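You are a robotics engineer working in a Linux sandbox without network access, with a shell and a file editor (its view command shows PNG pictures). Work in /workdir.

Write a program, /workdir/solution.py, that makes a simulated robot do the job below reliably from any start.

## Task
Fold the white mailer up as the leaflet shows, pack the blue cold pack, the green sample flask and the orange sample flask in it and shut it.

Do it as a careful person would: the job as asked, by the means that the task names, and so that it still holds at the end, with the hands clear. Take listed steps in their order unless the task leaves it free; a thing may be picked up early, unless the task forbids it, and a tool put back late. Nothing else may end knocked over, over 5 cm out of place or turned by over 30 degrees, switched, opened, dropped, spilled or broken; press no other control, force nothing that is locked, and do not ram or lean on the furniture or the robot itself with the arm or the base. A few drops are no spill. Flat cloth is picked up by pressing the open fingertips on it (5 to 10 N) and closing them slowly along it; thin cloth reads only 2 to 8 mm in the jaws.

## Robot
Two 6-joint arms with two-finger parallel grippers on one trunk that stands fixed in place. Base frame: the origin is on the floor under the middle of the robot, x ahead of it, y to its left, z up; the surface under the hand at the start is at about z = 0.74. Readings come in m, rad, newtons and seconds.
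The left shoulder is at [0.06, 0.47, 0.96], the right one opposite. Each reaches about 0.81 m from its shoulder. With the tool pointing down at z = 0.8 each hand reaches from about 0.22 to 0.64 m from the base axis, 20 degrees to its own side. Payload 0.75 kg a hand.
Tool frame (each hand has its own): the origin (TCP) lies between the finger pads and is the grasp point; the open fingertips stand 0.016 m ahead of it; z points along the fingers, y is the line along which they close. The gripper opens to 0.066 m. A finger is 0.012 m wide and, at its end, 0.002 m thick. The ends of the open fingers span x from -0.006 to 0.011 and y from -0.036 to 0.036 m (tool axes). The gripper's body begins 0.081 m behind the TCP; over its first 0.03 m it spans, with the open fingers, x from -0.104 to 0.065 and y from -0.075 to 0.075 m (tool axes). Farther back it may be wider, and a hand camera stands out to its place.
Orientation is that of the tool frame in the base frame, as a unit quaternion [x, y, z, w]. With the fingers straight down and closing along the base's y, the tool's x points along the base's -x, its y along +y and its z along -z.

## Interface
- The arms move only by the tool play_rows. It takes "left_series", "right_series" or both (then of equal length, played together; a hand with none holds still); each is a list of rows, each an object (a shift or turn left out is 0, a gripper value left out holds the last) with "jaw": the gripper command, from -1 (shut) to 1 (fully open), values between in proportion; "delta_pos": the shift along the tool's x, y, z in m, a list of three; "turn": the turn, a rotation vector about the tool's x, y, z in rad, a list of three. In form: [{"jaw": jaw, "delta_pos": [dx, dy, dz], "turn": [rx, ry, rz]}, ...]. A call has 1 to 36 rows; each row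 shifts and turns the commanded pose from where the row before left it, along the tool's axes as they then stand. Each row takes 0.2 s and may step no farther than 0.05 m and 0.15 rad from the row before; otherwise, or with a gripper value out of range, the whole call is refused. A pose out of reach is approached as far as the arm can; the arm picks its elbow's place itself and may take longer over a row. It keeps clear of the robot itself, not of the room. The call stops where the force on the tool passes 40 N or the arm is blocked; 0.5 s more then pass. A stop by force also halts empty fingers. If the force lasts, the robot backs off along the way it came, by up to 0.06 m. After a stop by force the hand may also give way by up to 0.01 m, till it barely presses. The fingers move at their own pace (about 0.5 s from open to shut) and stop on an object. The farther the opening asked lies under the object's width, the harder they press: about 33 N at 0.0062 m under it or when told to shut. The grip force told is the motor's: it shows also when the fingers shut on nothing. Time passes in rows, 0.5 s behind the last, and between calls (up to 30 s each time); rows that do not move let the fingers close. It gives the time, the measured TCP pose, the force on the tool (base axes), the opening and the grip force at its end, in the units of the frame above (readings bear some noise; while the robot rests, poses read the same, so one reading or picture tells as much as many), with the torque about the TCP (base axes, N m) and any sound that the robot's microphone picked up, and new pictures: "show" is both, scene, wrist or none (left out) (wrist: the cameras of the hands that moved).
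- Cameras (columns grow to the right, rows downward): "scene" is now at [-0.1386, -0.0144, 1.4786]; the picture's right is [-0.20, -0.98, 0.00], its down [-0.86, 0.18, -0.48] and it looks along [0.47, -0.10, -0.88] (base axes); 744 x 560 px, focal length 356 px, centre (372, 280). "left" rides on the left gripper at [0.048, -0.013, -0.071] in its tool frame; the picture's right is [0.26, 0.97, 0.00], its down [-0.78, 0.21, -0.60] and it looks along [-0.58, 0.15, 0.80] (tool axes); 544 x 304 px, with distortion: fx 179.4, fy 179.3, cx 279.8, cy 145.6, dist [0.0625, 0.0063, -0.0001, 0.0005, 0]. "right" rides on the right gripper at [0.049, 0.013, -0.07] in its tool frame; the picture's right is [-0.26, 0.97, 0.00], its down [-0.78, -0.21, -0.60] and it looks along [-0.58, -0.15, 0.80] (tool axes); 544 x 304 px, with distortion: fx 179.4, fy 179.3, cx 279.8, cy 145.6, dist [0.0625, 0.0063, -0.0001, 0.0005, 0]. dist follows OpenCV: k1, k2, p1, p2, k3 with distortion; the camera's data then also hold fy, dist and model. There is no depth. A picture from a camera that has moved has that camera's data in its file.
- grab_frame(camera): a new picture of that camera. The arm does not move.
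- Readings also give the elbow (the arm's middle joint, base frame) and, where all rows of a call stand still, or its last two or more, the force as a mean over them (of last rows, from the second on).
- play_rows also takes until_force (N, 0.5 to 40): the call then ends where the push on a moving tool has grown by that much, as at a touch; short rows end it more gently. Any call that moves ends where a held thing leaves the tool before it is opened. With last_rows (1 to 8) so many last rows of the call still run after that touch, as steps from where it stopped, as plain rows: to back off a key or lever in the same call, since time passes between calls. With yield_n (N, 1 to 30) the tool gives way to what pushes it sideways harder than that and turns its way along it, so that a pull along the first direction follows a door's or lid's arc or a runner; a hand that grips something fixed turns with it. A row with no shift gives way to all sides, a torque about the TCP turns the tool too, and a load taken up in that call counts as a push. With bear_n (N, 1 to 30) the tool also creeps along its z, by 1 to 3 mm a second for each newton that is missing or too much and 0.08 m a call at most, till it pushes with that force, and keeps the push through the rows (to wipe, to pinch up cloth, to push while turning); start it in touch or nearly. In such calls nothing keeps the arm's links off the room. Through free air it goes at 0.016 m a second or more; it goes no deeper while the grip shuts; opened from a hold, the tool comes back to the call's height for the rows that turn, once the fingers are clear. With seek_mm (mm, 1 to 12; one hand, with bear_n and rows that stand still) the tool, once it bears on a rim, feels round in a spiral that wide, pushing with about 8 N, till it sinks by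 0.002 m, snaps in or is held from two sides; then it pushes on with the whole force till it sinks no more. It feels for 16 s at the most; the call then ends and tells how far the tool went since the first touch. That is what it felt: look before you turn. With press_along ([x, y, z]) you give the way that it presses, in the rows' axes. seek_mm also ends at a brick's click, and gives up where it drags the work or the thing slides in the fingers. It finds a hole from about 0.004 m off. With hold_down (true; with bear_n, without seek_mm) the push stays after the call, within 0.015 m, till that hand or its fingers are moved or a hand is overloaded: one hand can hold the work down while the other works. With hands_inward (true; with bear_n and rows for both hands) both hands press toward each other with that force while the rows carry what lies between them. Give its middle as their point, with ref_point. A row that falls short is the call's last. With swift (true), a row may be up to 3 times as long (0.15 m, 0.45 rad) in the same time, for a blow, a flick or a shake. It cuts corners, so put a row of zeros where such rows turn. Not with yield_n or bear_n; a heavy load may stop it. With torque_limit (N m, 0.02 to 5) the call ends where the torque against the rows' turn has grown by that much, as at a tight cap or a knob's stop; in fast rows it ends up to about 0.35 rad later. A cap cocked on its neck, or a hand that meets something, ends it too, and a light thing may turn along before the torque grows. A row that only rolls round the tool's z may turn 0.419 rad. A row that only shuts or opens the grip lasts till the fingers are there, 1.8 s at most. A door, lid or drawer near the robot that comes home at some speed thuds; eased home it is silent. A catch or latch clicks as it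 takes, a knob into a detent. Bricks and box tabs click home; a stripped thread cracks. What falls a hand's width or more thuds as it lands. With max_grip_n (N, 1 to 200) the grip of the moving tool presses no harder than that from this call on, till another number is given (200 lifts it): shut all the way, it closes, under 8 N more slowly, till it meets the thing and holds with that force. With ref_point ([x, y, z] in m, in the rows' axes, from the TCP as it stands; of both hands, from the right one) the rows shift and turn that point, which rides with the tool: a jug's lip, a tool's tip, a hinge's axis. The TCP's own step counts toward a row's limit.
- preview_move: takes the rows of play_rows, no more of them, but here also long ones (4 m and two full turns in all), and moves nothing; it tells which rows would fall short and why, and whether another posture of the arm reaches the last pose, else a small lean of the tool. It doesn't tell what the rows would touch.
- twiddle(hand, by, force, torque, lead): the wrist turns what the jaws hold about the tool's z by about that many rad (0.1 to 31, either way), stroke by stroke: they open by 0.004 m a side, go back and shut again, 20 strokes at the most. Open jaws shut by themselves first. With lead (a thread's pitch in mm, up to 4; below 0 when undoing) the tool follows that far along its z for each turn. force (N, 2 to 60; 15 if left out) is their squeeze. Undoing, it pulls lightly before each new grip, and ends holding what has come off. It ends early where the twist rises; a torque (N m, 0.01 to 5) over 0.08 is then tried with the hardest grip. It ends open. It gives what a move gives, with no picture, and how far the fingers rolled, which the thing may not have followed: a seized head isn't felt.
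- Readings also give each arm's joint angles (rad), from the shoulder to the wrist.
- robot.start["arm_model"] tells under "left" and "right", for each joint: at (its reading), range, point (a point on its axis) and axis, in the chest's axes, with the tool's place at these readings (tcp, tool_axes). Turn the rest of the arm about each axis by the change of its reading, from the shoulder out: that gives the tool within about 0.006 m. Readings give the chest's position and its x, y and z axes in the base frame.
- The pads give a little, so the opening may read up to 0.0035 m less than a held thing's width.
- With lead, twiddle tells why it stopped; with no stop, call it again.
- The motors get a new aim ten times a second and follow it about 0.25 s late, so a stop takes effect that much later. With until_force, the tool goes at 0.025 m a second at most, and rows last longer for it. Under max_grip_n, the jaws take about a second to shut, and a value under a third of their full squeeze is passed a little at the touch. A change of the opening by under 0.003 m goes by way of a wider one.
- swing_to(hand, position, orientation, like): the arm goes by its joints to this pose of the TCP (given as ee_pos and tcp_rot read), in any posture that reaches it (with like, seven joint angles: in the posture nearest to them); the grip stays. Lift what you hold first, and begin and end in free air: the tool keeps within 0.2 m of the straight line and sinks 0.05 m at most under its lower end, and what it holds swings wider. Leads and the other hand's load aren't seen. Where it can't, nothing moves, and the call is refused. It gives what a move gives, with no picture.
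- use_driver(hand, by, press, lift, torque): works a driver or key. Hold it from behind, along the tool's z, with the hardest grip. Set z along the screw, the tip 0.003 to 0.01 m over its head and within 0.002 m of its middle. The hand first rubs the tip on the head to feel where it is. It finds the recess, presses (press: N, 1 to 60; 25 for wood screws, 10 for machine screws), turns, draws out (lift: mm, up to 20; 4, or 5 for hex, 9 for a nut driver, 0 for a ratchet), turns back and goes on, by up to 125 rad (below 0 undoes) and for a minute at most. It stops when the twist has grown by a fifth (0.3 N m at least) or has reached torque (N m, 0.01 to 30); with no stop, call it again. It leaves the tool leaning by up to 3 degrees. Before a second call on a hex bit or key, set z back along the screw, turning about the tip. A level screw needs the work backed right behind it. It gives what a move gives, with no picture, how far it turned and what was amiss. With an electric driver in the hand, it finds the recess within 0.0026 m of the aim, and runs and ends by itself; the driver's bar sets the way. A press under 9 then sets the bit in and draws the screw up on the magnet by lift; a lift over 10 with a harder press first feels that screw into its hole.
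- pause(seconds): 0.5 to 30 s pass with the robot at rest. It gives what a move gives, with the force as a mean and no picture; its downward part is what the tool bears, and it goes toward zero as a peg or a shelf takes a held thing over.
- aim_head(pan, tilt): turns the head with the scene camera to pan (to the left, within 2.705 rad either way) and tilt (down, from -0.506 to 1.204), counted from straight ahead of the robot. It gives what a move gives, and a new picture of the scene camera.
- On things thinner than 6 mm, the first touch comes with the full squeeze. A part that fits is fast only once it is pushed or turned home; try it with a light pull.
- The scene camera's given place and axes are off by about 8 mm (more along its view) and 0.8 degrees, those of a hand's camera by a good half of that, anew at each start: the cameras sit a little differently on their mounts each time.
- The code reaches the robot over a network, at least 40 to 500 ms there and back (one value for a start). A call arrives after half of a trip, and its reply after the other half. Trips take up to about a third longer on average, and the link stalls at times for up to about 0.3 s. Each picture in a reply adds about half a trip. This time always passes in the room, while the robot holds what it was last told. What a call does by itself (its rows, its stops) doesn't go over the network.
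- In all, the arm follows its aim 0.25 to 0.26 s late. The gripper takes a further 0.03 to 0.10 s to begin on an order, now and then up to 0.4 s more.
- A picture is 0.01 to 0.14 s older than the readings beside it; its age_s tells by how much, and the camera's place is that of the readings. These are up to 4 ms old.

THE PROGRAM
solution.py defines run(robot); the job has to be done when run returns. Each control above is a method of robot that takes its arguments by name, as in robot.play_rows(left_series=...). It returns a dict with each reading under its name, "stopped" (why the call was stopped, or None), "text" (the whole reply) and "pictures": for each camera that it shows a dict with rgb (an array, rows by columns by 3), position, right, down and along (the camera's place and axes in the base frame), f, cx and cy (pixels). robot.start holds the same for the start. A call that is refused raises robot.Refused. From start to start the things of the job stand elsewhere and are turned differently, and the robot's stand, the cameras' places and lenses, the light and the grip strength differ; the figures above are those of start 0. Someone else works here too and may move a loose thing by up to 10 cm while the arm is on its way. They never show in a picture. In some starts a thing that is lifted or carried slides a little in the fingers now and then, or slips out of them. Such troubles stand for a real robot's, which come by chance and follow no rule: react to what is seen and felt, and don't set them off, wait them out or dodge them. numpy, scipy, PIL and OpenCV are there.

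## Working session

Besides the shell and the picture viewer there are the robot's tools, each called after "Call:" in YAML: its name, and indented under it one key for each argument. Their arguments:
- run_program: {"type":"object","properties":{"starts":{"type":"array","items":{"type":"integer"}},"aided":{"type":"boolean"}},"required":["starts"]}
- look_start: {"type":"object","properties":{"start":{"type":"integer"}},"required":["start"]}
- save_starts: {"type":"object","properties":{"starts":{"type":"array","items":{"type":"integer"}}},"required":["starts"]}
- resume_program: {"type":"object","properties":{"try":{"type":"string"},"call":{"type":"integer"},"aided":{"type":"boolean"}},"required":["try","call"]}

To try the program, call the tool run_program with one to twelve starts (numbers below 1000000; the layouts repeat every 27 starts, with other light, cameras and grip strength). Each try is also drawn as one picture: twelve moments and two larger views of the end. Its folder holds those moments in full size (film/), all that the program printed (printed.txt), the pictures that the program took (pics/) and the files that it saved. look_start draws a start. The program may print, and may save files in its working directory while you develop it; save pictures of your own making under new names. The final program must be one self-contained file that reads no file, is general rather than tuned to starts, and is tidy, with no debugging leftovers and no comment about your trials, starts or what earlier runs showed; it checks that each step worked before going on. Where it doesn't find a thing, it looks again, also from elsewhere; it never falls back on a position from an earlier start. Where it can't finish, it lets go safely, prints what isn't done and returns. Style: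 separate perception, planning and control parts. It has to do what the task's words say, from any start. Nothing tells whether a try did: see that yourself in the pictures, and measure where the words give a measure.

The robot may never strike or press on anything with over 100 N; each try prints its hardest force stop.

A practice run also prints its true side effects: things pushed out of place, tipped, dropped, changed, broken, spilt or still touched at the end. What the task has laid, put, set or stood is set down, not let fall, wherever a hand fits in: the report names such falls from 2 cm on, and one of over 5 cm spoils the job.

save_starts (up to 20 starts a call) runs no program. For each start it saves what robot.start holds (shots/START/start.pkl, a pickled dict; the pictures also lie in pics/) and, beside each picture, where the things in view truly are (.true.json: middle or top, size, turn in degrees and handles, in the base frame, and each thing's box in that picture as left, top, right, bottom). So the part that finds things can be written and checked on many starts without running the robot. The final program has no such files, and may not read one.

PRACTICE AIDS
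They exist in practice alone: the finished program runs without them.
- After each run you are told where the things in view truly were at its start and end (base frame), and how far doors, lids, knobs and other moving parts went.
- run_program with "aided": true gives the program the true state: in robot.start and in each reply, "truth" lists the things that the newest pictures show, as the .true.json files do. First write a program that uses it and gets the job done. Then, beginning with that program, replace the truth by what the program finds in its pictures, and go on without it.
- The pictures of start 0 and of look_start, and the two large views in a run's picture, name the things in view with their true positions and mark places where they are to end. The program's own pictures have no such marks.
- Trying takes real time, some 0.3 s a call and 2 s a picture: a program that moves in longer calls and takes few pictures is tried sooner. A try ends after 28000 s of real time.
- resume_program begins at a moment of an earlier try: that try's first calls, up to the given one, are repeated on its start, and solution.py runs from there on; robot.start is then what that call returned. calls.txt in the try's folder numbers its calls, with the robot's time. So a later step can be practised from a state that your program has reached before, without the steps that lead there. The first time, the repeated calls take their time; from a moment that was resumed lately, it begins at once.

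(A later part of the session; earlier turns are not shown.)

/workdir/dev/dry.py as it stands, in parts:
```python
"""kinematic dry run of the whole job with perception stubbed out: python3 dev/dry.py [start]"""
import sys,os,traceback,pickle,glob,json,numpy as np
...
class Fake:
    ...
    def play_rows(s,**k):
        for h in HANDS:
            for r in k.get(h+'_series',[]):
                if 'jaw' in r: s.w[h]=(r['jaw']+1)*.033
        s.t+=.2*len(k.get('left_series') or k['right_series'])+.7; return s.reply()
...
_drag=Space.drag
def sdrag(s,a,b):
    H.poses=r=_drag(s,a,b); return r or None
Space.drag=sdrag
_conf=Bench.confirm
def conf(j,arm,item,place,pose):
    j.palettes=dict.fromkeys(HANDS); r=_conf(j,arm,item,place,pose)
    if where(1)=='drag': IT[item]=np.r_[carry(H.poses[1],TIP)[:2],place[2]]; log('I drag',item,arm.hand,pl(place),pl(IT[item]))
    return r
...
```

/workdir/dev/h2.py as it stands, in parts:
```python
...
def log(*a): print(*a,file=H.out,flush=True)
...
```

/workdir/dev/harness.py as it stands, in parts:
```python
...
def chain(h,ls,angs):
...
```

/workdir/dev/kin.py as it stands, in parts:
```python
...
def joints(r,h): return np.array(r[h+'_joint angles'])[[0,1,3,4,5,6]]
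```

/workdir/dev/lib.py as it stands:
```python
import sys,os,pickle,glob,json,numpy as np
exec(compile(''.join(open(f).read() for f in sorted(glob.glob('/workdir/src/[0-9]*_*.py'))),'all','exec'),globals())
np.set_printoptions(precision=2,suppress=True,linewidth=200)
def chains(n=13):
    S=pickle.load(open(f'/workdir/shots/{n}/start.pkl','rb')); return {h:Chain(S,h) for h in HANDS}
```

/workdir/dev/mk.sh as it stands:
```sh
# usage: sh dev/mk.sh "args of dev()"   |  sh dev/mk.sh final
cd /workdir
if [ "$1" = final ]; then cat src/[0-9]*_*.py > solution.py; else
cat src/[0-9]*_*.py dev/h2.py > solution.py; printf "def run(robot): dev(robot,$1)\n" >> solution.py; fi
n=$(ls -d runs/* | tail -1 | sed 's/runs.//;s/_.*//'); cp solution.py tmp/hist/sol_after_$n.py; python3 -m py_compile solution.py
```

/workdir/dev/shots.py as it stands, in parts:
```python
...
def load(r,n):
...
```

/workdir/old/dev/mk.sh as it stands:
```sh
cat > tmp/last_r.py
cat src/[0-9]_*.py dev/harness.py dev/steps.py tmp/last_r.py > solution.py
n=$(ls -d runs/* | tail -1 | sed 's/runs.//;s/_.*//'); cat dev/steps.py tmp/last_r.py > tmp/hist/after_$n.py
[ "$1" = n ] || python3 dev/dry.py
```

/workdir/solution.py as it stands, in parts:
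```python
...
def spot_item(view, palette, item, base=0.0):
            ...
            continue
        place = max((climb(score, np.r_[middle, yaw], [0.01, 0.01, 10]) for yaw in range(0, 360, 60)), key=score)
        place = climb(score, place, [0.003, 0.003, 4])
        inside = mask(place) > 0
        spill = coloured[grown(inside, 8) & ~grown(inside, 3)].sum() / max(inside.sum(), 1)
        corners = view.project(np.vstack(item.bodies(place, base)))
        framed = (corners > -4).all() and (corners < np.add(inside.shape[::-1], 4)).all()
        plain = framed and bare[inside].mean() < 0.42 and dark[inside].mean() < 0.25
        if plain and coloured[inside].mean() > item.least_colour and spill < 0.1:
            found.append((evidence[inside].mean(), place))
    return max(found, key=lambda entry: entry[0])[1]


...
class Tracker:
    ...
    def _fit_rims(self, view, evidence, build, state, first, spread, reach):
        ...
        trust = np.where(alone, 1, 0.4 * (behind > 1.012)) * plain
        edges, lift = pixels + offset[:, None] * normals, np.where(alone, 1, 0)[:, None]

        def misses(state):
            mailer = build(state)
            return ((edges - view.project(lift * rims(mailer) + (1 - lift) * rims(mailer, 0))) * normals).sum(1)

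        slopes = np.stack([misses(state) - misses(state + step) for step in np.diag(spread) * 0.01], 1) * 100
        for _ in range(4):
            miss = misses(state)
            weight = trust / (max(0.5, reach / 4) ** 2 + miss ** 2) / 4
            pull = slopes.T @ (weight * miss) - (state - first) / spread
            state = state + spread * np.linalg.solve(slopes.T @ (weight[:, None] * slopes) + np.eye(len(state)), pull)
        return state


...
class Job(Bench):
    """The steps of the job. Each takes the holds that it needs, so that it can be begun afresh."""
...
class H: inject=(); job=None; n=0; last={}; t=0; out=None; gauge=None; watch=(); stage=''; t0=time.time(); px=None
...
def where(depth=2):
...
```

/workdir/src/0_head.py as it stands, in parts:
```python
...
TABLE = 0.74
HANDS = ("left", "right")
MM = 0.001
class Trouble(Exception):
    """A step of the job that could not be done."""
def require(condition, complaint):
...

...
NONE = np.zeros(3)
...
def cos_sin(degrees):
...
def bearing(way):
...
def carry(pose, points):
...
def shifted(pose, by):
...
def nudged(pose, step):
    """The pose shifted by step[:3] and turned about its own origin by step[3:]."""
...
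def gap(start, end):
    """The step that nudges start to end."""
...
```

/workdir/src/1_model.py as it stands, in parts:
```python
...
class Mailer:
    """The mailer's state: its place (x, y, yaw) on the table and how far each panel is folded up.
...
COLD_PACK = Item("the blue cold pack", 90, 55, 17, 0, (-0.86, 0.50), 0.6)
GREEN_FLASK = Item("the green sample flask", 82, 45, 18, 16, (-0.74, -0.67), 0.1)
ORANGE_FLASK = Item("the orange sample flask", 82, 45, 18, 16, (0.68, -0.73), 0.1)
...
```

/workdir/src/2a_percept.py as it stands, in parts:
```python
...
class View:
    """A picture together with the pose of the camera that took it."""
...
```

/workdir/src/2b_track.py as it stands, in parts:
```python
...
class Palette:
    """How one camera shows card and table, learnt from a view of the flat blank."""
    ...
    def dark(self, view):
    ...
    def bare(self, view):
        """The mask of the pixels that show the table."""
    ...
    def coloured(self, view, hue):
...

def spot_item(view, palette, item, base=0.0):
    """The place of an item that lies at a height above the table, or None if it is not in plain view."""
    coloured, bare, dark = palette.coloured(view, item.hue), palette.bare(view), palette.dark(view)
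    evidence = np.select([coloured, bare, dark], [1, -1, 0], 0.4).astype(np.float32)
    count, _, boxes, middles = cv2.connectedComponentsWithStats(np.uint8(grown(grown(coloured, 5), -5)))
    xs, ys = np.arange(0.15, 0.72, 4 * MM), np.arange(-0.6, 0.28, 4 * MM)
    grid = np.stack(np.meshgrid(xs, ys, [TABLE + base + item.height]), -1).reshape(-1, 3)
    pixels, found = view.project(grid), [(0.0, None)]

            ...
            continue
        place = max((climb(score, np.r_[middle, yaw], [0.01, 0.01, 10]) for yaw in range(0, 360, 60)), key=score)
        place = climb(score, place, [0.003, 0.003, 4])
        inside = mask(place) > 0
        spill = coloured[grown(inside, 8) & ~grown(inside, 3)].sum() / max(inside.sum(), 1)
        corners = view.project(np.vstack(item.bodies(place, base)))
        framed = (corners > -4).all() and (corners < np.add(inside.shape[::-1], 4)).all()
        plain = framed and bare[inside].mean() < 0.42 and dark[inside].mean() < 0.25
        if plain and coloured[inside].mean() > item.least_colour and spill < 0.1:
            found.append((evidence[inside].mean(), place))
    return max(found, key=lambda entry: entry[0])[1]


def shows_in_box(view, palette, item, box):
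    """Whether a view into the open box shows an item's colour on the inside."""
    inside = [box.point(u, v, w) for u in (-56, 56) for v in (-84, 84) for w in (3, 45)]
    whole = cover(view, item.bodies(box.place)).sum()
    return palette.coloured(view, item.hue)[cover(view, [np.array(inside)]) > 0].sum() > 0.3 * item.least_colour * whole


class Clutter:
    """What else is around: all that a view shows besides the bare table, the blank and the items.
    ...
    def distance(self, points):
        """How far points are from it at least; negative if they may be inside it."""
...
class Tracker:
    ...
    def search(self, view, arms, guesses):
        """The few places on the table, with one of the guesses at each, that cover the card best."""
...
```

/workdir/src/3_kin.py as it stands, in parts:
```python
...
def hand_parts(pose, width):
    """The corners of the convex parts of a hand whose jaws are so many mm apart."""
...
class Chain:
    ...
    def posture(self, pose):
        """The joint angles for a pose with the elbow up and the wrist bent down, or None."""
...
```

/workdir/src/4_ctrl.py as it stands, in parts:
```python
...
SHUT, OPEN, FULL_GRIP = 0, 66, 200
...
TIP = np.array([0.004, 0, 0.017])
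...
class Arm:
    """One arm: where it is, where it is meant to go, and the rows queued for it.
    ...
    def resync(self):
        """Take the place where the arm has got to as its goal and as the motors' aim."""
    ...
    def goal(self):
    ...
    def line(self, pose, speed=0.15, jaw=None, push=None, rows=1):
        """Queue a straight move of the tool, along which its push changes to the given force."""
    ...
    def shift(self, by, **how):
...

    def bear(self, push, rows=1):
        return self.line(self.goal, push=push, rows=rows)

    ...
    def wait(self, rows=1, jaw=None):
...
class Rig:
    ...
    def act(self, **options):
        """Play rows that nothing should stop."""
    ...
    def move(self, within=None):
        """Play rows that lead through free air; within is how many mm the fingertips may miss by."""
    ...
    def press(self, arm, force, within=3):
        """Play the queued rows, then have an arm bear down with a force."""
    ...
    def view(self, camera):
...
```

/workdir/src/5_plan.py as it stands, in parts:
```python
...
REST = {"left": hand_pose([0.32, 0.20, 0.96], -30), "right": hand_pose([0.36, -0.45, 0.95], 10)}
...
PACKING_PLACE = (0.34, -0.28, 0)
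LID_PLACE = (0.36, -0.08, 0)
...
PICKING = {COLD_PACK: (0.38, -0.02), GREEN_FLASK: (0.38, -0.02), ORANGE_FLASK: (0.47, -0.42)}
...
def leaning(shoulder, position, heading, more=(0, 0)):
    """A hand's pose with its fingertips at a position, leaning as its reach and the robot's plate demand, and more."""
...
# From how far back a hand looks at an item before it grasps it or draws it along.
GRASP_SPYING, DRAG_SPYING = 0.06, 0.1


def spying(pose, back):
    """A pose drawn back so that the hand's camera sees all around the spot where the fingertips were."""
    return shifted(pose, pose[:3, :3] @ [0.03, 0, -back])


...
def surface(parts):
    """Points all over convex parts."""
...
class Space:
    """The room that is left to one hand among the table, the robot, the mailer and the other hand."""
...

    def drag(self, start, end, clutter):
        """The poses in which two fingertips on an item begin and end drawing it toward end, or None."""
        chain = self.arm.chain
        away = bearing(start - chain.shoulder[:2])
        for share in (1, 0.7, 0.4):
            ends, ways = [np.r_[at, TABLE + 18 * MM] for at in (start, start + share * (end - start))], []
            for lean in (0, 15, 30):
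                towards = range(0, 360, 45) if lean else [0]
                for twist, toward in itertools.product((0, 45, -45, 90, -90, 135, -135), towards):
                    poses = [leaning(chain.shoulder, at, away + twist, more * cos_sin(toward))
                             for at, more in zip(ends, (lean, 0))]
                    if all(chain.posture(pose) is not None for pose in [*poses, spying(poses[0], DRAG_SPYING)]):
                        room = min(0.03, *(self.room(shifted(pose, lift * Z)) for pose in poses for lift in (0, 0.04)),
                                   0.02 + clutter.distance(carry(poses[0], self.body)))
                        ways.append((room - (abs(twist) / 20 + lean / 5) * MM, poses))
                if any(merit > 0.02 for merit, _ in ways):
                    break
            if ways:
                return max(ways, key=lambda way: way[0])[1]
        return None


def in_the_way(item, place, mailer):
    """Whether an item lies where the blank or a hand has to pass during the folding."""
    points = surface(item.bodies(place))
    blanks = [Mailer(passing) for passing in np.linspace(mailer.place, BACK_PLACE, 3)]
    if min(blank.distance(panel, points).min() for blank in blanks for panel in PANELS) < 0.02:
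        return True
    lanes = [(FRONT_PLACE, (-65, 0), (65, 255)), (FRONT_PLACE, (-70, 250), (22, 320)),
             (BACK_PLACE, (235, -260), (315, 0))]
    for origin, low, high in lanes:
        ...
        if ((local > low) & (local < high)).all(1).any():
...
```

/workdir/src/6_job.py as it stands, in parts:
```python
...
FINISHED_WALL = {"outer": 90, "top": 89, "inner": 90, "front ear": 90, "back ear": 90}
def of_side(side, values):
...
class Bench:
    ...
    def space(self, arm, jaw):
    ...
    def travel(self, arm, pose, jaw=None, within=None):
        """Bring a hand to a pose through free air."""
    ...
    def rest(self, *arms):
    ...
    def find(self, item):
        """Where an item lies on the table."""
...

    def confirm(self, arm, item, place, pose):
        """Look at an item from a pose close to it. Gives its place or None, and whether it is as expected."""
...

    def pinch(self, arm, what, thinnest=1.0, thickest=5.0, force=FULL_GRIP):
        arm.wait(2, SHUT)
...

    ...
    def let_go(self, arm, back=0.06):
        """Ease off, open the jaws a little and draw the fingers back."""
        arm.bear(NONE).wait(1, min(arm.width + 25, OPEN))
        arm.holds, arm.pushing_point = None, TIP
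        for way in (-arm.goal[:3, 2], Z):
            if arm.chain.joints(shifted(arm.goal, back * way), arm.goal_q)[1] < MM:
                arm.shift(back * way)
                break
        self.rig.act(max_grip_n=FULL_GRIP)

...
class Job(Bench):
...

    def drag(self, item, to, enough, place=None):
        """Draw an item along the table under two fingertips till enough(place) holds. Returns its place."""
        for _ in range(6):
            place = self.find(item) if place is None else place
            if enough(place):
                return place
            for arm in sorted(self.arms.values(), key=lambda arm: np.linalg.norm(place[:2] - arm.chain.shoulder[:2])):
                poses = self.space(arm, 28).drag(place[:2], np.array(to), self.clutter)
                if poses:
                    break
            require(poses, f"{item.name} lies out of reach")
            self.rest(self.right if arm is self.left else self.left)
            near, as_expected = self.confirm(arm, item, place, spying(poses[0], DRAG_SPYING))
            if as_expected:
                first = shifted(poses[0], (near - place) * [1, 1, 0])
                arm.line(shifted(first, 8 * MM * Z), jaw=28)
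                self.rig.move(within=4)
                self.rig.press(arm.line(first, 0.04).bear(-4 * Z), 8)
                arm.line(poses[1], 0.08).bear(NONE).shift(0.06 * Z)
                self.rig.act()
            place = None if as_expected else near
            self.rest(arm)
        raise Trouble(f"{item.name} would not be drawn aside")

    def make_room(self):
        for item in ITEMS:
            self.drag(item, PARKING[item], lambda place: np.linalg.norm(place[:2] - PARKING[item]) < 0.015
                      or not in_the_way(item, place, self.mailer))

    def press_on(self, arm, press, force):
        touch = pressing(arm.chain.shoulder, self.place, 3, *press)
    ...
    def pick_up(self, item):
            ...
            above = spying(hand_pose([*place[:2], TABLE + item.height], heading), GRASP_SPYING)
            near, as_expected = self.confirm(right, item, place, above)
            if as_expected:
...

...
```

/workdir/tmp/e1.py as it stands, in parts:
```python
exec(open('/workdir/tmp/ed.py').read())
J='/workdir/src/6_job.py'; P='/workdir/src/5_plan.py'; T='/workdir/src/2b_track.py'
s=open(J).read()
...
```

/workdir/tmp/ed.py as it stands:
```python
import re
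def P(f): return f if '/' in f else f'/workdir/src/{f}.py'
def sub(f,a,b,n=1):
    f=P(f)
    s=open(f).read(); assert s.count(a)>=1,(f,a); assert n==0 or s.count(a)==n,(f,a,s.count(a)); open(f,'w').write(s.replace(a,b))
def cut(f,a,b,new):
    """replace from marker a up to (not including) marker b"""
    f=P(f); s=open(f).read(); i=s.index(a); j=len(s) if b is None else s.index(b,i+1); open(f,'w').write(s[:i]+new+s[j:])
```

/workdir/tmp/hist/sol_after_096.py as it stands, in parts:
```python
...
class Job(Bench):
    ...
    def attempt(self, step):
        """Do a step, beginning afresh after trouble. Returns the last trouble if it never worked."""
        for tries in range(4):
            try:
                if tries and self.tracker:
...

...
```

View /workdir/tmp/sheet.png

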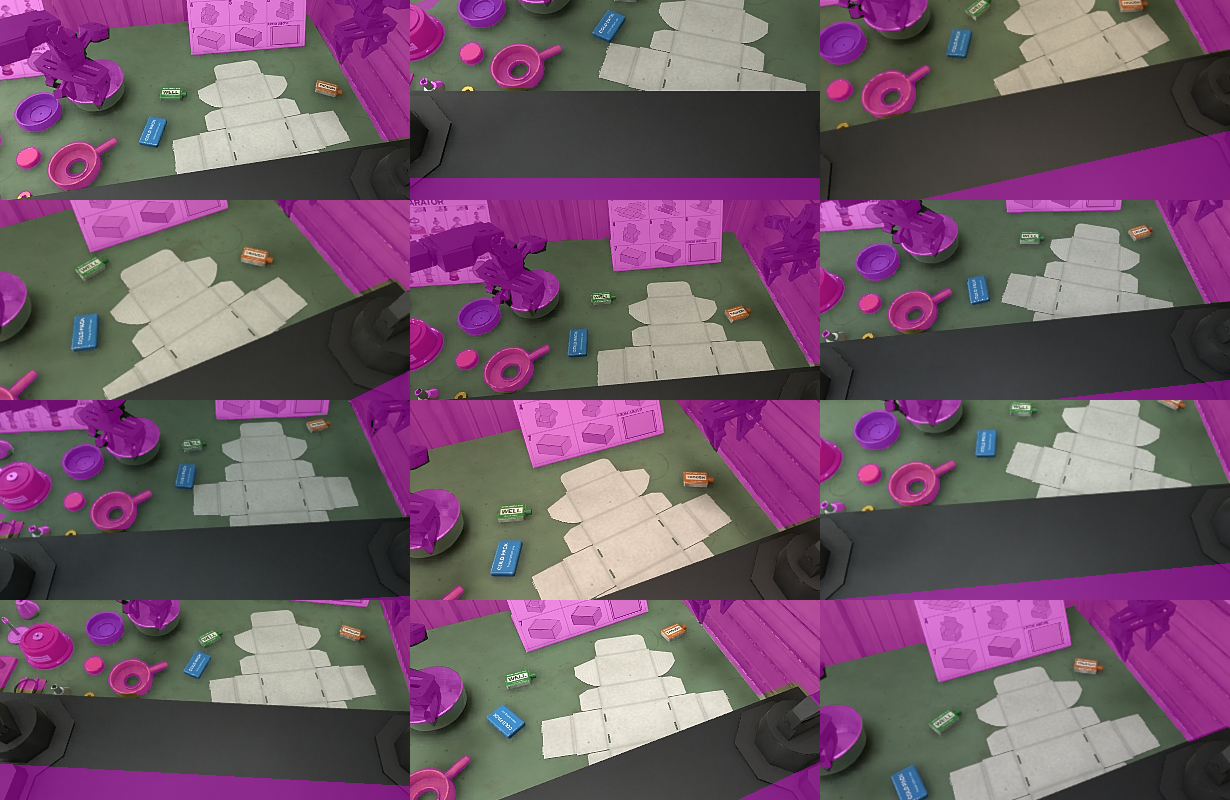

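```bash
cd /workdir && nproc && cat > dev/dragmap.py <<'E'
exec(open('/workdir/dev/lib.py').read())
import re,time
d='/workdir/runs/'+sys.argv[1]
n=int(re.search(r'S ck#(\d+).*step 1:',open(d+'/log.txt').read())[1])-1
s=pickle.load(open(f'{d}/shot{n:03d}_scene.pkl','rb')); v=View(s['pic'],s['pose']); m=Mailer(*s['mailer']); p=Palette(v,m); c=Clutter(v,p,m)
S=pickle.load(open('/workdir/shots/0/start.pkl','rb')); A={h:Arm(h,S) for h in HANDS}
for h,a in A.items(): a.q=a.chain.posture(REST[h]); a.resync()
def tank(P):
    r=np.hypot(P[:,0]-.515,P[:,1]-.245); z=P[:,2]-TABLE
    return np.hypot(np.maximum(r-np.interp(z,(0,.04,.085),(.05,.075,.085)),0),np.maximum(z-.085,0)).min()
F={**of_side('left',FINISHED_WALL),**of_side('right',FINISHED_WALL),'front':84,'back':86.5,'lid':-7}
for item,box,xs,ys in ((GREEN_FLASK,PACKING_PLACE,np.arange(.30,.68,.04),(.16,.135,.1,.05,0,-.06,-.12)),(ORANGE_FLASK,LID_PLACE,np.arange(.30,.70,.04),(-.33,-.42,-.5))):
  print('      '+''.join(f'{x:<15.2f}' for x in xs))
  for y in ys:
    o=f'{y:5.2f} '
    for x in xs:
        pl=np.array([x,y]); t=time.time()
        if np.hypot(x-.515,y-.245)<.095: o+=' '*15; continue
        for a in sorted(A.values(),key=lambda a:np.linalg.norm(pl-a.chain.shoulder[:2])):
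            sp=Space(a,A['left' if a.hand=='right' else 'right'],Mailer(box,F),28); P=sp.drag(pl,np.array(PICKING[item]),c)
            if P: break
        if not P: o+='NONE'.ljust(15); continue
        z=P[0][:3,2]; path=[nudged(P[0],k*gap(P[0],P[1])) for k in np.linspace(0,1,8)]
        tk=min(tank(carry(q,sp.body)) for q in path); tk=min(tk,tank(surface(hand_parts(spying(P[0],DRAG_SPYING),66))))
        o+=f"{a.hand[0]}{np.degrees(np.arccos(-z[2])):.0f}>{bearing(z):.0f} {min(tk*1e3,99):.0f} {time.time()-t:.0f}s".ljust(15)
    print(o)
E
python3 dev/dragmap.py 118_start2000
```

```text
2
      0.30           0.34           0.38           0.42           0.46           0.50           0.54           0.58           0.62           0.66           
 0.16 l30>90 99 0s   l0>0 37 0s     l0>0 22 0s     l15>45 28 0s   l30>45 21 0s                                 l21>13 0 0s    l21>-71 0 0s   l31>-55 0 0s   
 0.14 l15>90 99 0s   l0>0 46 0s     l0>0 35 0s     l0>0 30 0s     l15>45 29 0s   l30>44 23 0s   l32>32 12 0s   l36>22 0 0s    l43>12 0 0s    l35>-54 0 1s   
 0.10 l0>0 95 0s     l0>0 73 0s     l0>0 46 0s     l0>0 25 0s     l0>0 22 0s     l5>-40 23 0s   l20>10 17 0s   l38>15 22 0s   l47>5 15 0s    l47>-14 0 0s   
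 0.05 l0>0 99 0s     l0>0 99 0s     l0>0 77 0s     l1>-49 56 0s   l6>-46 38 0s   l12>-44 34 0s  l19>-41 31 0s  l30>-39 26 0s  l40>-37 10 0s  l61>-27 0 0s   
 0.00 r0>0 98 0s     r0>0 98 0s     r4>56 90 0s    r8>53 89 0s    r14>50 94 0s   r21>47 96 0s   r31>44 99 0s   r44>22 99 0s   r60>31 99 0s   NONE           
-0.06 r0>0 98 0s     r0>0 99 0s     r15>-135 95 0s r0>0 99 0s     r16>-28 97 0s  r10>43 98 0s   r24>2 99 0s    r43>-6 99 1s   r52>1 99 1s    r61>26 99 0s   
-0.12 r0>0 99 0s     r15>-45 99 0s  r30>-45 99 1s  r0>0 97 1s     r15>-90 99 1s  r2>38 99 1s    r33>-30 99 1s  r37>-19 99 1s  r55>15 99 1s   r54>-2 99 1s   
      0.30           0.34           0.38           0.42           0.46           0.50           0.54           0.58           0.62           0.66           
-0.33 r0>0 99 0s     r0>0 99 0s     r0>0 99 0s     r0>0 99 0s     r0>0 99 0s     r15>0 99 0s    r30>0 99 0s    r30>0 99 0s    r35>2 99 0s    r43>35 99 0s   
-0.42 r0>0 99 0s     r0>0 99 0s     r0>0 99 0s     r0>0 99 0s     r0>0 99 0s     r0>0 99 0s     r30>-45 99 0s  r30>0 99 0s    r32>42 99 0s   r39>35 99 0s   
-0.50 r30>-90 99 0s  r30>-90 99 0s  r30>-90 99 0s  r30>-90 99 0s  r30>-90 99 0s  r30>-90 99 0s  r30>-90 99 0s  r30>-45 99 0s  r17>-40 99 0s  r10>-3 99 0s   
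```

```bash
cd /workdir && python3 - <<'E'
import sys; sys.path.insert(0,'tmp')
from ed import *
cut('5_plan','    def drag(self, start, end, clutter):','def in_the_way','''    def drag(self, start, end, clutter):
        """The poses in which two fingertips on an item begin and end drawing it toward end, or None."""
        for share in (1, 0.7, 0.4):
            ways = []
            for dodge in (0, 15, 30):
                for toward in range(0, 360 if dodge else 1, 45):
                    ways += self._drags(start, start + share * (end - start), dodge * cos_sin(toward), clutter)
                if any(merit > 0.02 for merit, _ in ways):
                    break
            if ways:
                return max(ways, key=lambda way: way[0])[1]
        return None

    def _drags(self, start, end, dodge, clutter):
        """The ways within reach to draw an item, with their merits, if the hand at first leans aside by dodge."""
        chain = self.arm.chain
        for twist in (0, 45, -45, 90, -90, 135, -135):
            heading = bearing(start - chain.shoulder[:2]) + twist
            first, last = on_item(chain.shoulder, start, heading, dodge), on_item(chain.shoulder, end, heading)
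            steep = first[2, 2] < -0.78 or not dodge.any()
            if steep and all(chain.posture(pose) is not None for pose in (first, last, spying(first, DRAG_SPYING))):
                rooms = [self.room(shifted(pose, lift * Z)) for pose in (first, last) for lift in (0, 0.04)]
                room = min(0.03, 0.02 + clutter.distance(carry(first, self.body)), *rooms)
                yield room - (abs(twist) / 20 + np.linalg.norm(dodge) / 5 + 10 * abs(first[2, 1])) * MM, (first, last)


''')
sub('5_plan','''def spying(pose, back):''','''def on_item(shoulder, position, heading, dodge=(0, 0)):
    """Slightly open fingers with the lower tip on top of an item."""
    pose = leaning(shoulder, np.r_[position, TABLE + 18 * MM], heading, dodge)
    return shifted(pose, abs(pose[2, 1]) * DRAG_JAW * MM / 2 * Z)


def spying(pose, back):''')
sub('5_plan','''GRASP_SPYING, DRAG_SPYING = 0.06, 0.1
''','''GRASP_SPYING, DRAG_SPYING = 0.06, 0.1
DRAG_JAW = 28
''')
cut('6_job','    def confirm(self','    def pinch(self','''    def confirm(self, arm, item, place, pose, tries):
        """Look at an item from a pose close to it. Gives its place or None, and whether it is as expected.

        If this camera has not found it in the tries before either, the other cameras' word is taken.
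        """
        self.travel(arm, pose, OPEN)
        near = spot_item(self.rig.view(arm.hand), self.palettes[arm.hand], item)
        near = place if near is None and tries > 1 else near
        return near, near is not None and np.linalg.norm((near - place)[:2]) < 0.02

''')
cut('6_job','    def drag(self, item','    def make_room','''    def drag(self, item, to, enough, place=None):
        """Draw an item along the table under two fingertips till enough(place) holds. Returns its place."""
        for tries in range(6):
            place = self.find(item) if place is None else place
            if enough(place):
                return place
            for arm in sorted(self.arms.values(), key=lambda arm: np.linalg.norm(place[:2] - arm.chain.shoulder[:2])):
                poses = self.space(arm, DRAG_JAW).drag(place[:2], np.array(to), self.clutter)
                if poses:
                    break
            require(poses, f"{item.name} lies out of reach")
            self.rest(self.right if arm is self.left else self.left)
            near, as_expected = self.confirm(arm, item, place, spying(poses[0], DRAG_SPYING), tries)
            if as_expected:
                self.draw_item(arm, shifted(poses[0], (near - place) * [1, 1, 0]), poses[1])
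            place = None if as_expected else near
            self.rest(arm)
        raise Trouble(f"{item.name} would not be drawn aside")

    def draw_item(self, arm, first, last):
        """Set the fingertips down on an item and draw it along, unless they sink past where its top should be."""
        arm.wait(1, DRAG_JAW).line(shifted(first, 8 * MM * Z))
        self.rig.move(within=4)
        self.rig.press(arm.line(first, 0.04).bear(-4 * Z), 8)
        if arm.pose[2, 3] > first[2, 3] - 10 * MM:
            arm.line(last, 0.08)
        arm.bear(NONE).withdraw(0.07)
        self.rig.act()

''')
sub('6_job','''        arm.bear(NONE).wait(1, min(arm.width + 25, OPEN))
        arm.holds, arm.pushing_point = None, TIP
        for way in (-arm.goal[:3, 2], Z):
            if arm.chain.joints(shifted(arm.goal, back * way), arm.goal_q)[1] < MM:
                arm.shift(back * way)
                break
''','''        arm.bear(NONE).wait(1, min(arm.width + 25, OPEN)).withdraw(back)
        arm.holds, arm.pushing_point = None, TIP
''')
sub('4_ctrl','''    def bear(self, push''','''    def withdraw(self, back):
        """Queue a move back along the fingers, or upward where that is out of reach."""
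        for way in (-self.goal[:3, 2], Z):
            if self.chain.joints(shifted(self.goal, back * way), self.goal_q)[1] < MM:
                return self.shift(back * way)
        return self

    def bear(self, push''')
E
python3 dev/dragmap.py 118_start2003
cat > tmp/q.py <<'E'
exec(open('/workdir/dev/lib.py').read())
import re,inspect
src=open('/workdir/src/2b_track.py').read(); i=src.index('def spot_item'); j=src.index('def shows_in_box')
exec(src[i:j].replace("        if plain and","        print(place,framed,bare[inside].mean(),dark[inside].mean(),coloured[inside].mean(),spill)\n        if plain and"))
d='/workdir/runs/118_start2000'
s=pickle.load(open(f'{d}/shot027_scene.pkl','rb')); p=Palette(View(s['pic'],s['pose']),Mailer(*s['mailer']))
s=pickle.load(open(f'{d}/shot294_scene.pkl','rb')); print(spot_item(View(s['pic'],s['pose']),p,COLD_PACK))
E
python3 tmp/q.py; grep -h "^I.*\] - true" runs/1[01]*/log.txt | awk '{print $3,$4,$7,$8}' | sort | uniq -c
```

```text
      0.30           0.34           0.38           0.42           0.46           0.50           0.54           0.58           0.62           0.66           
 0.16 l30>90 99 0s   l0>0 37 0s     l0>0 38 0s     l15>45 34 0s   l30>45 27 0s                                 l35>26 0 1s    l21>-71 0 0s   l31>-55 0 0s   
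 0.14 l15>90 99 0s   l0>0 46 0s     l0>0 35 0s     l0>0 20 0s     l15>45 29 0s   l30>44 23 1s   l32>32 14 1s   l23>7 3 0s     l25>-66 0 0s   l35>-54 0 0s   
 0.10 l0>0 95 0s     l0>0 73 0s     l0>0 46 0s     l0>0 25 0s     l0>0 22 0s     l5>-40 23 0s   l33>25 31 0s   l38>15 20 0s   l37>-10 0 0s   l42>-32 0 0s   
 0.05 l0>0 99 0s     l0>0 99 0s     l0>0 77 0s     l1>-49 56 0s   l6>-46 39 0s   l12>-44 34 0s  l19>-41 31 0s  l30>-39 26 0s  l40>-37 10 0s  l48>-35 14 0s  
 0.00 r0>0 98 0s     r0>0 98 0s     r4>56 90 0s    r8>53 89 0s    r14>50 94 0s   r21>47 97 0s   r34>18 99 0s   r40>42 99 0s   r48>40 99 0s   NONE           
-0.06 r0>0 98 0s     r0>0 99 0s     r15>-135 95 0s r0>0 99 0s     r16>-28 97 1s  r10>43 99 0s   r36>-16 99 1s  r33>11 99 0s   r38>36 99 0s   r48>34 99 0s   
-0.12 r0>0 99 0s     r15>-45 99 0s  r30>-45 99 1s  r0>0 97 1s     r15>-90 99 1s  r2>38 99 1s    r33>-30 99 1s  r37>-19 99 1s  r33>6 99 0s    r38>30 99 0s   
      0.30           0.34           0.38           0.42           0.46           0.50           0.54           0.58           0.62           0.66           
-0.33 r0>0 99 0s     r0>0 99 0s     r0>0 99 0s     r0>0 99 0s     r0>0 99 0s     r0>0 99 0s     r30>0 99 0s    r30>0 99 1s    r35>2 99 1s    r36>68 99 0s   
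-0.42 r0>0 99 0s     r0>0 99 0s     r0>0 99 0s     r0>0 99 0s     r0>0 99 0s     r0>0 99 0s     r0>0 99 0s     r30>0 99 1s    r17>40 99 1s   r19>57 99 1s   
-0.50 r30>-90 99 0s  r30>-90 99 0s  r30>-90 99 0s  r30>-90 99 0s  r30>-90 99 0s  r30>-90 99 0s  r30>-90 99 0s  r30>-90 99 1s  r30>-86 99 1s  r19>-57 99 1s  
[  0.45   0.16 158.2 ] True 0.003424657534246575 0.0958904109589041 0.827054794520548 0.10616438356164383
None
      4 blue ['scene'] (455 160
      6 green ['left'] (219 -39
      1 green ['left'] (524 29
     30 green ['left'] (590 2
      7 green ['right'] (219 -39
      3 green ['right'] (609 -46
      6 green ['scene'] (219 -39
```

```bash
cd /workdir && python3 - <<'E'
import sys; sys.path.insert(0,'tmp')
from ed import *
sub('2b_track','spill < 0.1:','spill < 0.18:')
sub('6_job','''        for _ in range(4):
            place = self.drag(item, PICKING''','''        for tries in range(4):
            place = self.drag(item, PICKING''')
sub('6_job','self.confirm(right, item, place, above)','self.confirm(right, item, place, above, tries)')
sub('dev/dry.py','def sdrag(s,a,b):\n    H.poses=r=_drag(s,a,b)','class NoC:\n    def distance(s,p): return 1\ndef sdrag(s,a,b,c):\n    H.poses=r=_drag(s,a,b,NoC())')
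sub('dev/dry.py','def conf(j,arm,item,place,pose):','def conf(j,arm,item,place,pose,t):')
sub('dev/dry.py','_conf(j,arm,item,place,pose)','_conf(j,arm,item,place,pose,t)')
sub('dev/dry.py',"s.w[h]=(r['jaw']+1)*.033","s.w[h]=max((r['jaw']+1)*.033,.007*('crease_wing' in where(9)))")
E
python3 dev/dry.py 5 | tail -3
sh dev/mk.sh "tries=1"; cat >> solution.py <<'E'
def _steps(j):
    def go(item,to): return (f'drag {item} {to}',lambda: j.drag(item,to,lambda p: np.linalg.norm(p[:2]-to)<0.025))
    return [('survey',j.survey),go(COLD_PACK,(.44,.14)),go(COLD_PACK,(.36,.10)),go(GREEN_FLASK,(.50,.105)),go(GREEN_FLASK,(.57,.03)),go(GREEN_FLASK,(.48,.02)),
        go(ORANGE_FLASK,(.55,-.49)),go(ORANGE_FLASK,(.58,-.42)),go(ORANGE_FLASK,(.45,-.49)),go(ORANGE_FLASK,(.5,-.43))]
Job.steps=_steps
E
```

```text
S ck#256 t463 real 5 step 10: fold the lid's wings
S ck#282 t510 real 6 step 11: tuck the flap in and shut the lid
S END ck#308 t563 real 7 -
```

Call:
run_program:
  starts: [2000,2003,2009]
  aided: true

```text
start 2000: the program crashed; ended at 61 s after 37 calls; force stops 0; side effects: none; picture: runs/119_start2000/film.png
truly, at the start (base frame, m): white mailer middle [0.281, -0.218, 0.741], turned -87.0 degrees; blue cold pack middle [0.355, 0.085, 0.748], turned -21.0 degrees; white mailer inside top [0.285, -0.218, 0.743], turned -87.0 degrees; green sample flask middle [0.485, 0.019, 0.749], turned -100.0 degrees; orange sample flask middle [0.426, -0.479, 0.749], turned -119.0 degrees; white mailer left inner wall middle [0.27, -0.006, 0.741], turned to 0.0 degrees (shut 90.0, open 0.0); white mailer left wall top middle [0.272, -0.046, 0.741], turned to 0.0 degrees (shut 90.0, open 0.0); white mailer left outer wall middle [0.274, -0.087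, 0.741], turned to -0.0 degrees (shut 90.0, open 0.0); white mailer left back ear middle [0.37, -0.096, 0.741], turned to 0.0 degrees (shut 90.0, open 0.0); white mailer right back ear middle [0.382, -0.329, 0.741], turned to 0.0 degrees (shut 90.0, open 0.0); white mailer right wall top middle [0.29, -0.389, 0.741], turned to 0.0 degrees (shut 90.0, open 0.0); white mailer right outer wall middle [0.288, -0.349, 0.741], turned to -0.0 degrees (shut 90.0, open 0.0); white mailer right inner wall middle [0.293, -0.43, 0.741], turned to 0.0 degrees (shut 90.0, open 0.0); white mailer left lid wing middle [0.466, -0.098, 0.741], turned to 0.0 degrees (shut 90.0, open 0.0); white mailer right lid wing middle [0.478, -0.317, 0.741], turned to 0.0 degrees (shut 90.0, open 0.0); white mailer back wall middle [0.378, -0.213, 0.741], turned to -0.0 degrees (shut 90.0, open 0.0)
truly, at the end (base frame, m): white mailer middle [0.281, -0.218, 0.741], turned -87.0 degrees; blue cold pack middle [0.436, 0.135, 0.748], turned -21.0 degrees; white mailer inside top [0.285, -0.218, 0.743], turned -87.0 degrees; green sample flask middle [0.485, 0.019, 0.749], turned -100.0 degrees; orange sample flask middle [0.426, -0.479, 0.749], turned -119.0 degrees; white mailer right inner wall middle [0.293, -0.43, 0.741], turned to 0.0 degrees (shut 90.0, open 0.0); yellow cream spout middle [0.291, 0.262, 0.76], turned -55.0 degrees; white mailer right wall top middle [0.29, -0.389, 0.741], turned to 0.0 degrees (shut 90.0, open 0.0); white mailer right back ear middle [0.382, -0.329, 0.741], turned to 0.0 degrees (shut 90.0, open 0.0); white mailer right outer wall middle [0.288, -0.349, 0.741], turned to -0.0 degrees (shut 90.0, open 0.0); milk tank middle [0.515, 0.245, 0.782], turned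 -90.0 degrees; white mailer right lid wing middle [0.478, -0.317, 0.741], turned to 0.0 degrees (shut 90.0, open 0.0); white mailer right front ear middle [0.192, -0.339, 0.741], turned to -0.0 degrees (shut 90.0, open 0.0); orange float middle [0.325, 0.415, 0.75], turned -90.0 degrees; white mailer left inner wall middle [0.27, -0.006, 0.741], turned to 0.0 degrees (shut 90.0, open 0.0); brass bowl nut middle [0.215, 0.4, 0.746], turned -180.0 degrees
truly, parts that move: white mailer left inner wall turns from 90 (shut) to 0 (open) degrees: 0 at the start, 0 to 0 on the way, 0 at the end; white mailer left wall top turns from 90 (shut) to 0 (open) degrees: 0 at the start, 0 to 0 on the way, 0 at the end; white mailer left outer wall turns from 90 (shut) to 0 (open) degrees: -0 at the start, -0 to -0 on the way, -0 at the end; white mailer left back ear turns from 90 (shut) to 0 (open) degrees: 0 at the start, 0 to 0 on the way, 0 at the end; white mailer right back ear turns from 90 (shut) to 0 (open) degrees: 0 at the start, 0 to 0 on the way, 0 at the end; white mailer right wall top turns from 90 (shut) to 0 (open) degrees: 0 at the start, 0 to 0 on the way, 0 at the end; white mailer right outer wall turns from 90 (shut) to 0 (open) degrees: -0 at the start, -0 to -0 on the way, -0 at the end; white mailer right inner wall turns from 90 (shut) to 0 (open) degrees: 0 at the start, 0 to 0 on the way, 0 at the end
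Traceback (most recent call last):
  File "solution.py", line 2510, in run
    def run(robot): dev(robot,tries=1)
                    ~~~^^^^^^^^^^^^^^^
  File "solution.py", line 2507, in dev
    if c: log('T FAILED',name,c); print('FAILED',name,c); return
       ^
ValueError: The truth value of an array with more than one element is ambiguous. Use a.any() or a.all()

start 2003: the program crashed; ended at 70 s after 36 calls; force stops 0; side effects: none; picture: runs/119_start2003/film.png
truly, at the start (base frame, m): white mailer middle [0.253, -0.186, 0.741], turned -77.0 degrees; blue cold pack middle [0.399, 0.07, 0.748], turned -16.0 degrees; white mailer inside top [0.257, -0.185, 0.743], turned -77.0 degrees; green sample flask middle [0.589, 0.01, 0.749], turned -73.0 degrees; orange sample flask middle [0.438, -0.397, 0.749], turned -132.0 degrees; white mailer left back ear middle [0.321, -0.052, 0.741], turned to 0.0 degrees (shut 90.0, open 0.0); white mailer left wall top middle [0.216, -0.018, 0.741], turned to 0.0 degrees (shut 90.0, open 0.0); white mailer left outer wall middle [0.225, -0.058, 0.741], turned to -0.0 degrees (shut 90.0, open 0.0); white mailer left inner wall middle [0.207, 0.021, 0.741], turned to 0.0 degrees (shut 90.0, open 0.0); white mailer left lid wing middle [0.416, -0.037, 0.741], turned to 0.0 degrees (shut 90.0, open 0.0); white mailer back wall middle [0.348, -0.165, 0.741], turned to -0.0 degrees (shut 90.0, open 0.0); white mailer lid middle [0.44, -0.145, 0.741], turned to -0.0 degrees (shut 90.0, open 0.0); white mailer right inner wall middle [0.299, -0.393, 0.741], turned to 0.0 degrees (shut 90.0, open 0.0); white mailer right wall top middle [0.29, -0.354, 0.741], turned to 0.0 degrees (shut 90.0, open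 0.0); white mailer tuck flap middle [0.529, -0.125, 0.741], turned to -0.0 degrees (shut 90.0, open 0.0); white mailer right outer wall middle [0.282, -0.314, 0.741], turned to -0.0 degrees (shut 90.0, open 0.0)
truly, at the end (base frame, m): white mailer middle [0.253, -0.186, 0.741], turned -77.0 degrees; blue cold pack middle [0.442, 0.138, 0.748], turned -16.0 degrees; white mailer inside top [0.257, -0.185, 0.743], turned -77.0 degrees; green sample flask middle [0.589, 0.01, 0.749], turned -73.0 degrees; orange sample flask middle [0.438, -0.397, 0.749], turned -132.0 degrees; yellow cream spout middle [0.291, 0.262, 0.76], turned -55.0 degrees; white mailer right inner wall middle [0.299, -0.393, 0.741], turned to 0.0 degrees (shut 90.0, open 0.0); white mailer right wall top middle [0.29, -0.354, 0.741], turned to 0.0 degrees (shut 90.0, open 0.0); white mailer right outer wall middle [0.282, -0.314, 0.741], turned to -0.0 degrees (shut 90.0, open 0.0); white mailer right back ear middle [0.371, -0.279, 0.741], turned to 0.0 degrees (shut 90.0, open 0.0); milk tank middle [0.515, 0.245, 0.782], turned -90.0 degrees; white mailer right lid wing middle [0.464, -0.252, 0.741], turned to 0.0 degrees (shut 90.0, open 0.0); orange float middle [0.325, 0.415, 0.75], turned -90.0 degrees; white mailer left inner wall middle [0.207, 0.021, 0.741], turned to 0.0 degrees (shut 90.0, open 0.0); brass bowl nut middle [0.215, 0.4, 0.746], turned -180.0 degrees; white mailer left wall top middle [0.216, -0.018, 0.741], turned to 0.0 degrees (shut 90.0, open 0.0)
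truly, parts that move: white mailer left back ear turns from 90 (shut) to 0 (open) degrees: 0 at the start, 0 to 0 on the way, 0 at the end; white mailer left wall top turns from 90 (shut) to 0 (open) degrees: 0 at the start, 0 to 0 on the way, 0 at the end; white mailer left outer wall turns from 90 (shut) to 0 (open) degrees: -0 at the start, -0 to -0 on the way, -0 at the end; white mailer left inner wall turns from 90 (shut) to 0 (open) degrees: 0 at the start, 0 to 0 on the way, 0 at the end; white mailer left lid wing turns from 90 (shut) to 0 (open) degrees: 0 at the start, 0 to 0 on the way, 0 at the end; white mailer back wall turns from 90 (shut) to 0 (open) degrees: -0 at the start, -0 to -0 on the way, -0 at the end; white mailer lid turns from 90 (shut) to 0 (open) degrees: -0 at the start, -0 to -0 on the way, -0 at the end; white mailer right inner wall turns from 90 (shut) to 0 (open) degrees: 0 at the start, 0 to 0 on the way, 0 at the end
Traceback (most recent call last):
  File "solution.py", line 2510, in run
    def run(robot): dev(robot,tries=1)
                    ~~~^^^^^^^^^^^^^^^
  File "solution.py", line 2507, in dev
    if c: log('T FAILED',name,c); print('FAILED',name,c); return
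       ^
ValueError: The truth value of an array with more than one element is ambiguous. Use a.any() or a.all()

start 2009: the program crashed; ended at 61 s after 36 calls; force stops 0; side effects: none; picture: runs/119_start2009/film.png
truly, at the start (base frame, m): white mailer middle [0.284, -0.203, 0.741], turned -80.0 degrees; blue cold pack middle [0.348, 0.092, 0.748], turned -22.0 degrees; white mailer inside top [0.288, -0.203, 0.743], turned -80.0 degrees; green sample flask middle [0.458, 0.056, 0.749], turned -54.0 degrees; orange sample flask middle [0.501, -0.425, 0.749], turned -112.0 degrees; white mailer right back ear middle [0.397, -0.302, 0.741], turned to 0.0 degrees (shut 90.0, open 0.0); white mailer right outer wall middle [0.306, -0.333, 0.741], turned to -0.0 degrees (shut 90.0, open 0.0); white mailer right wall top middle [0.313, -0.373, 0.741], turned to 0.0 degrees (shut 90.0, open 0.0); white mailer right inner wall middle [0.32, -0.413, 0.741], turned to 0.0 degrees (shut 90.0, open 0.0); white mailer back wall middle [0.379, -0.187, 0.741], turned to -0.0 degrees (shut 90.0, open 0.0); white mailer left back ear middle [0.358, -0.073, 0.741], turned to 0.0 degrees (shut 90.0, open 0.0); white mailer left inner wall middle [0.248, 0.006, 0.741], turned to 0.0 degrees (shut 90.0, open 0.0); white mailer left wall top middle [0.255, -0.034, 0.741], turned to 0.0 degrees (shut 90.0, open 0.0); white mailer right front ear middle [0.21, -0.334, 0.741], turned to -0.0 degrees (shut 90.0, open 0.0); white mailer right lid wing middle [0.491, -0.28, 0.741], turned to 0.0 degrees (shut 90.0, open 0.0); white mailer left lid wing middle [0.454, -0.063, 0.741], turned to 0.0 degrees (shut 90.0, open 0.0)
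truly, at the end (base frame, m): white mailer middle [0.284, -0.203, 0.741], turned -80.0 degrees; blue cold pack middle [0.441, 0.135, 0.748], turned -22.0 degrees; white mailer inside top [0.288, -0.203, 0.743], turned -80.0 degrees; green sample flask middle [0.492, 0.05, 0.749], turned -84.0 degrees; orange sample flask middle [0.501, -0.425, 0.749], turned -112.0 degrees; white mailer right inner wall middle [0.32, -0.413, 0.741], turned to 0.0 degrees (shut 90.0, open 0.0); yellow cream spout middle [0.291, 0.262, 0.76], turned -55.0 degrees; white mailer right wall top middle [0.313, -0.373, 0.741], turned to 0.0 degrees (shut 90.0, open 0.0); white mailer right outer wall middle [0.306, -0.333, 0.741], turned to -0.0 degrees (shut 90.0, open 0.0); white mailer right back ear middle [0.397, -0.302, 0.741], turned to 0.0 degrees (shut 90.0, open 0.0); milk tank middle [0.515, 0.245, 0.782], turned -90.0 degrees; white mailer right front ear middle [0.21, -0.334, 0.741], turned to -0.0 degrees (shut 90.0, open 0.0); white mailer right lid wing middle [0.491, -0.28, 0.741], turned to 0.0 degrees (shut 90.0, open 0.0); white mailer left inner wall middle [0.248, 0.006, 0.741], turned to 0.0 degrees (shut 90.0, open 0.0); orange float middle [0.325, 0.415, 0.75], turned -90.0 degrees; white mailer left wall top middle [0.255, -0.034, 0.741], turned to 0.0 degrees (shut 90.0, open 0.0)
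truly, parts that move: white mailer right back ear turns from 90 (shut) to 0 (open) degrees: 0 at the start, 0 to 0 on the way, 0 at the end; white mailer right outer wall turns from 90 (shut) to 0 (open) degrees: -0 at the start, -0 to -0 on the way, -0 at the end; white mailer right wall top turns from 90 (shut) to 0 (open) degrees: 0 at the start, 0 to 0 on the way, 0 at the end; white mailer right inner wall turns from 90 (shut) to 0 (open) degrees: 0 at the start, 0 to 0 on the way, 0 at the end; white mailer back wall turns from 90 (shut) to 0 (open) degrees: -0 at the start, -0 to -0 on the way, -0 at the end; white mailer left back ear turns from 90 (shut) to 0 (open) degrees: 0 at the start, 0 to 0 on the way, 0 at the end; white mailer left inner wall turns from 90 (shut) to 0 (open) degrees: 0 at the start, 0 to 0 on the way, 0 at the end; white mailer left wall top turns from 90 (shut) to 0 (open) degrees: 0 at the start, 0 to 0 on the way, 0 at the end
Traceback (most recent call last):
  File "solution.py", line 2510, in run
    def run(robot): dev(robot,tries=1)
                    ~~~^^^^^^^^^^^^^^^
  File "solution.py", line 2507, in dev
    if c: log('T FAILED',name,c); print('FAILED',name,c); return
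       ^
ValueError: The truth value of an array with more than one element is ambiguous. Use a.any() or a.all()
```

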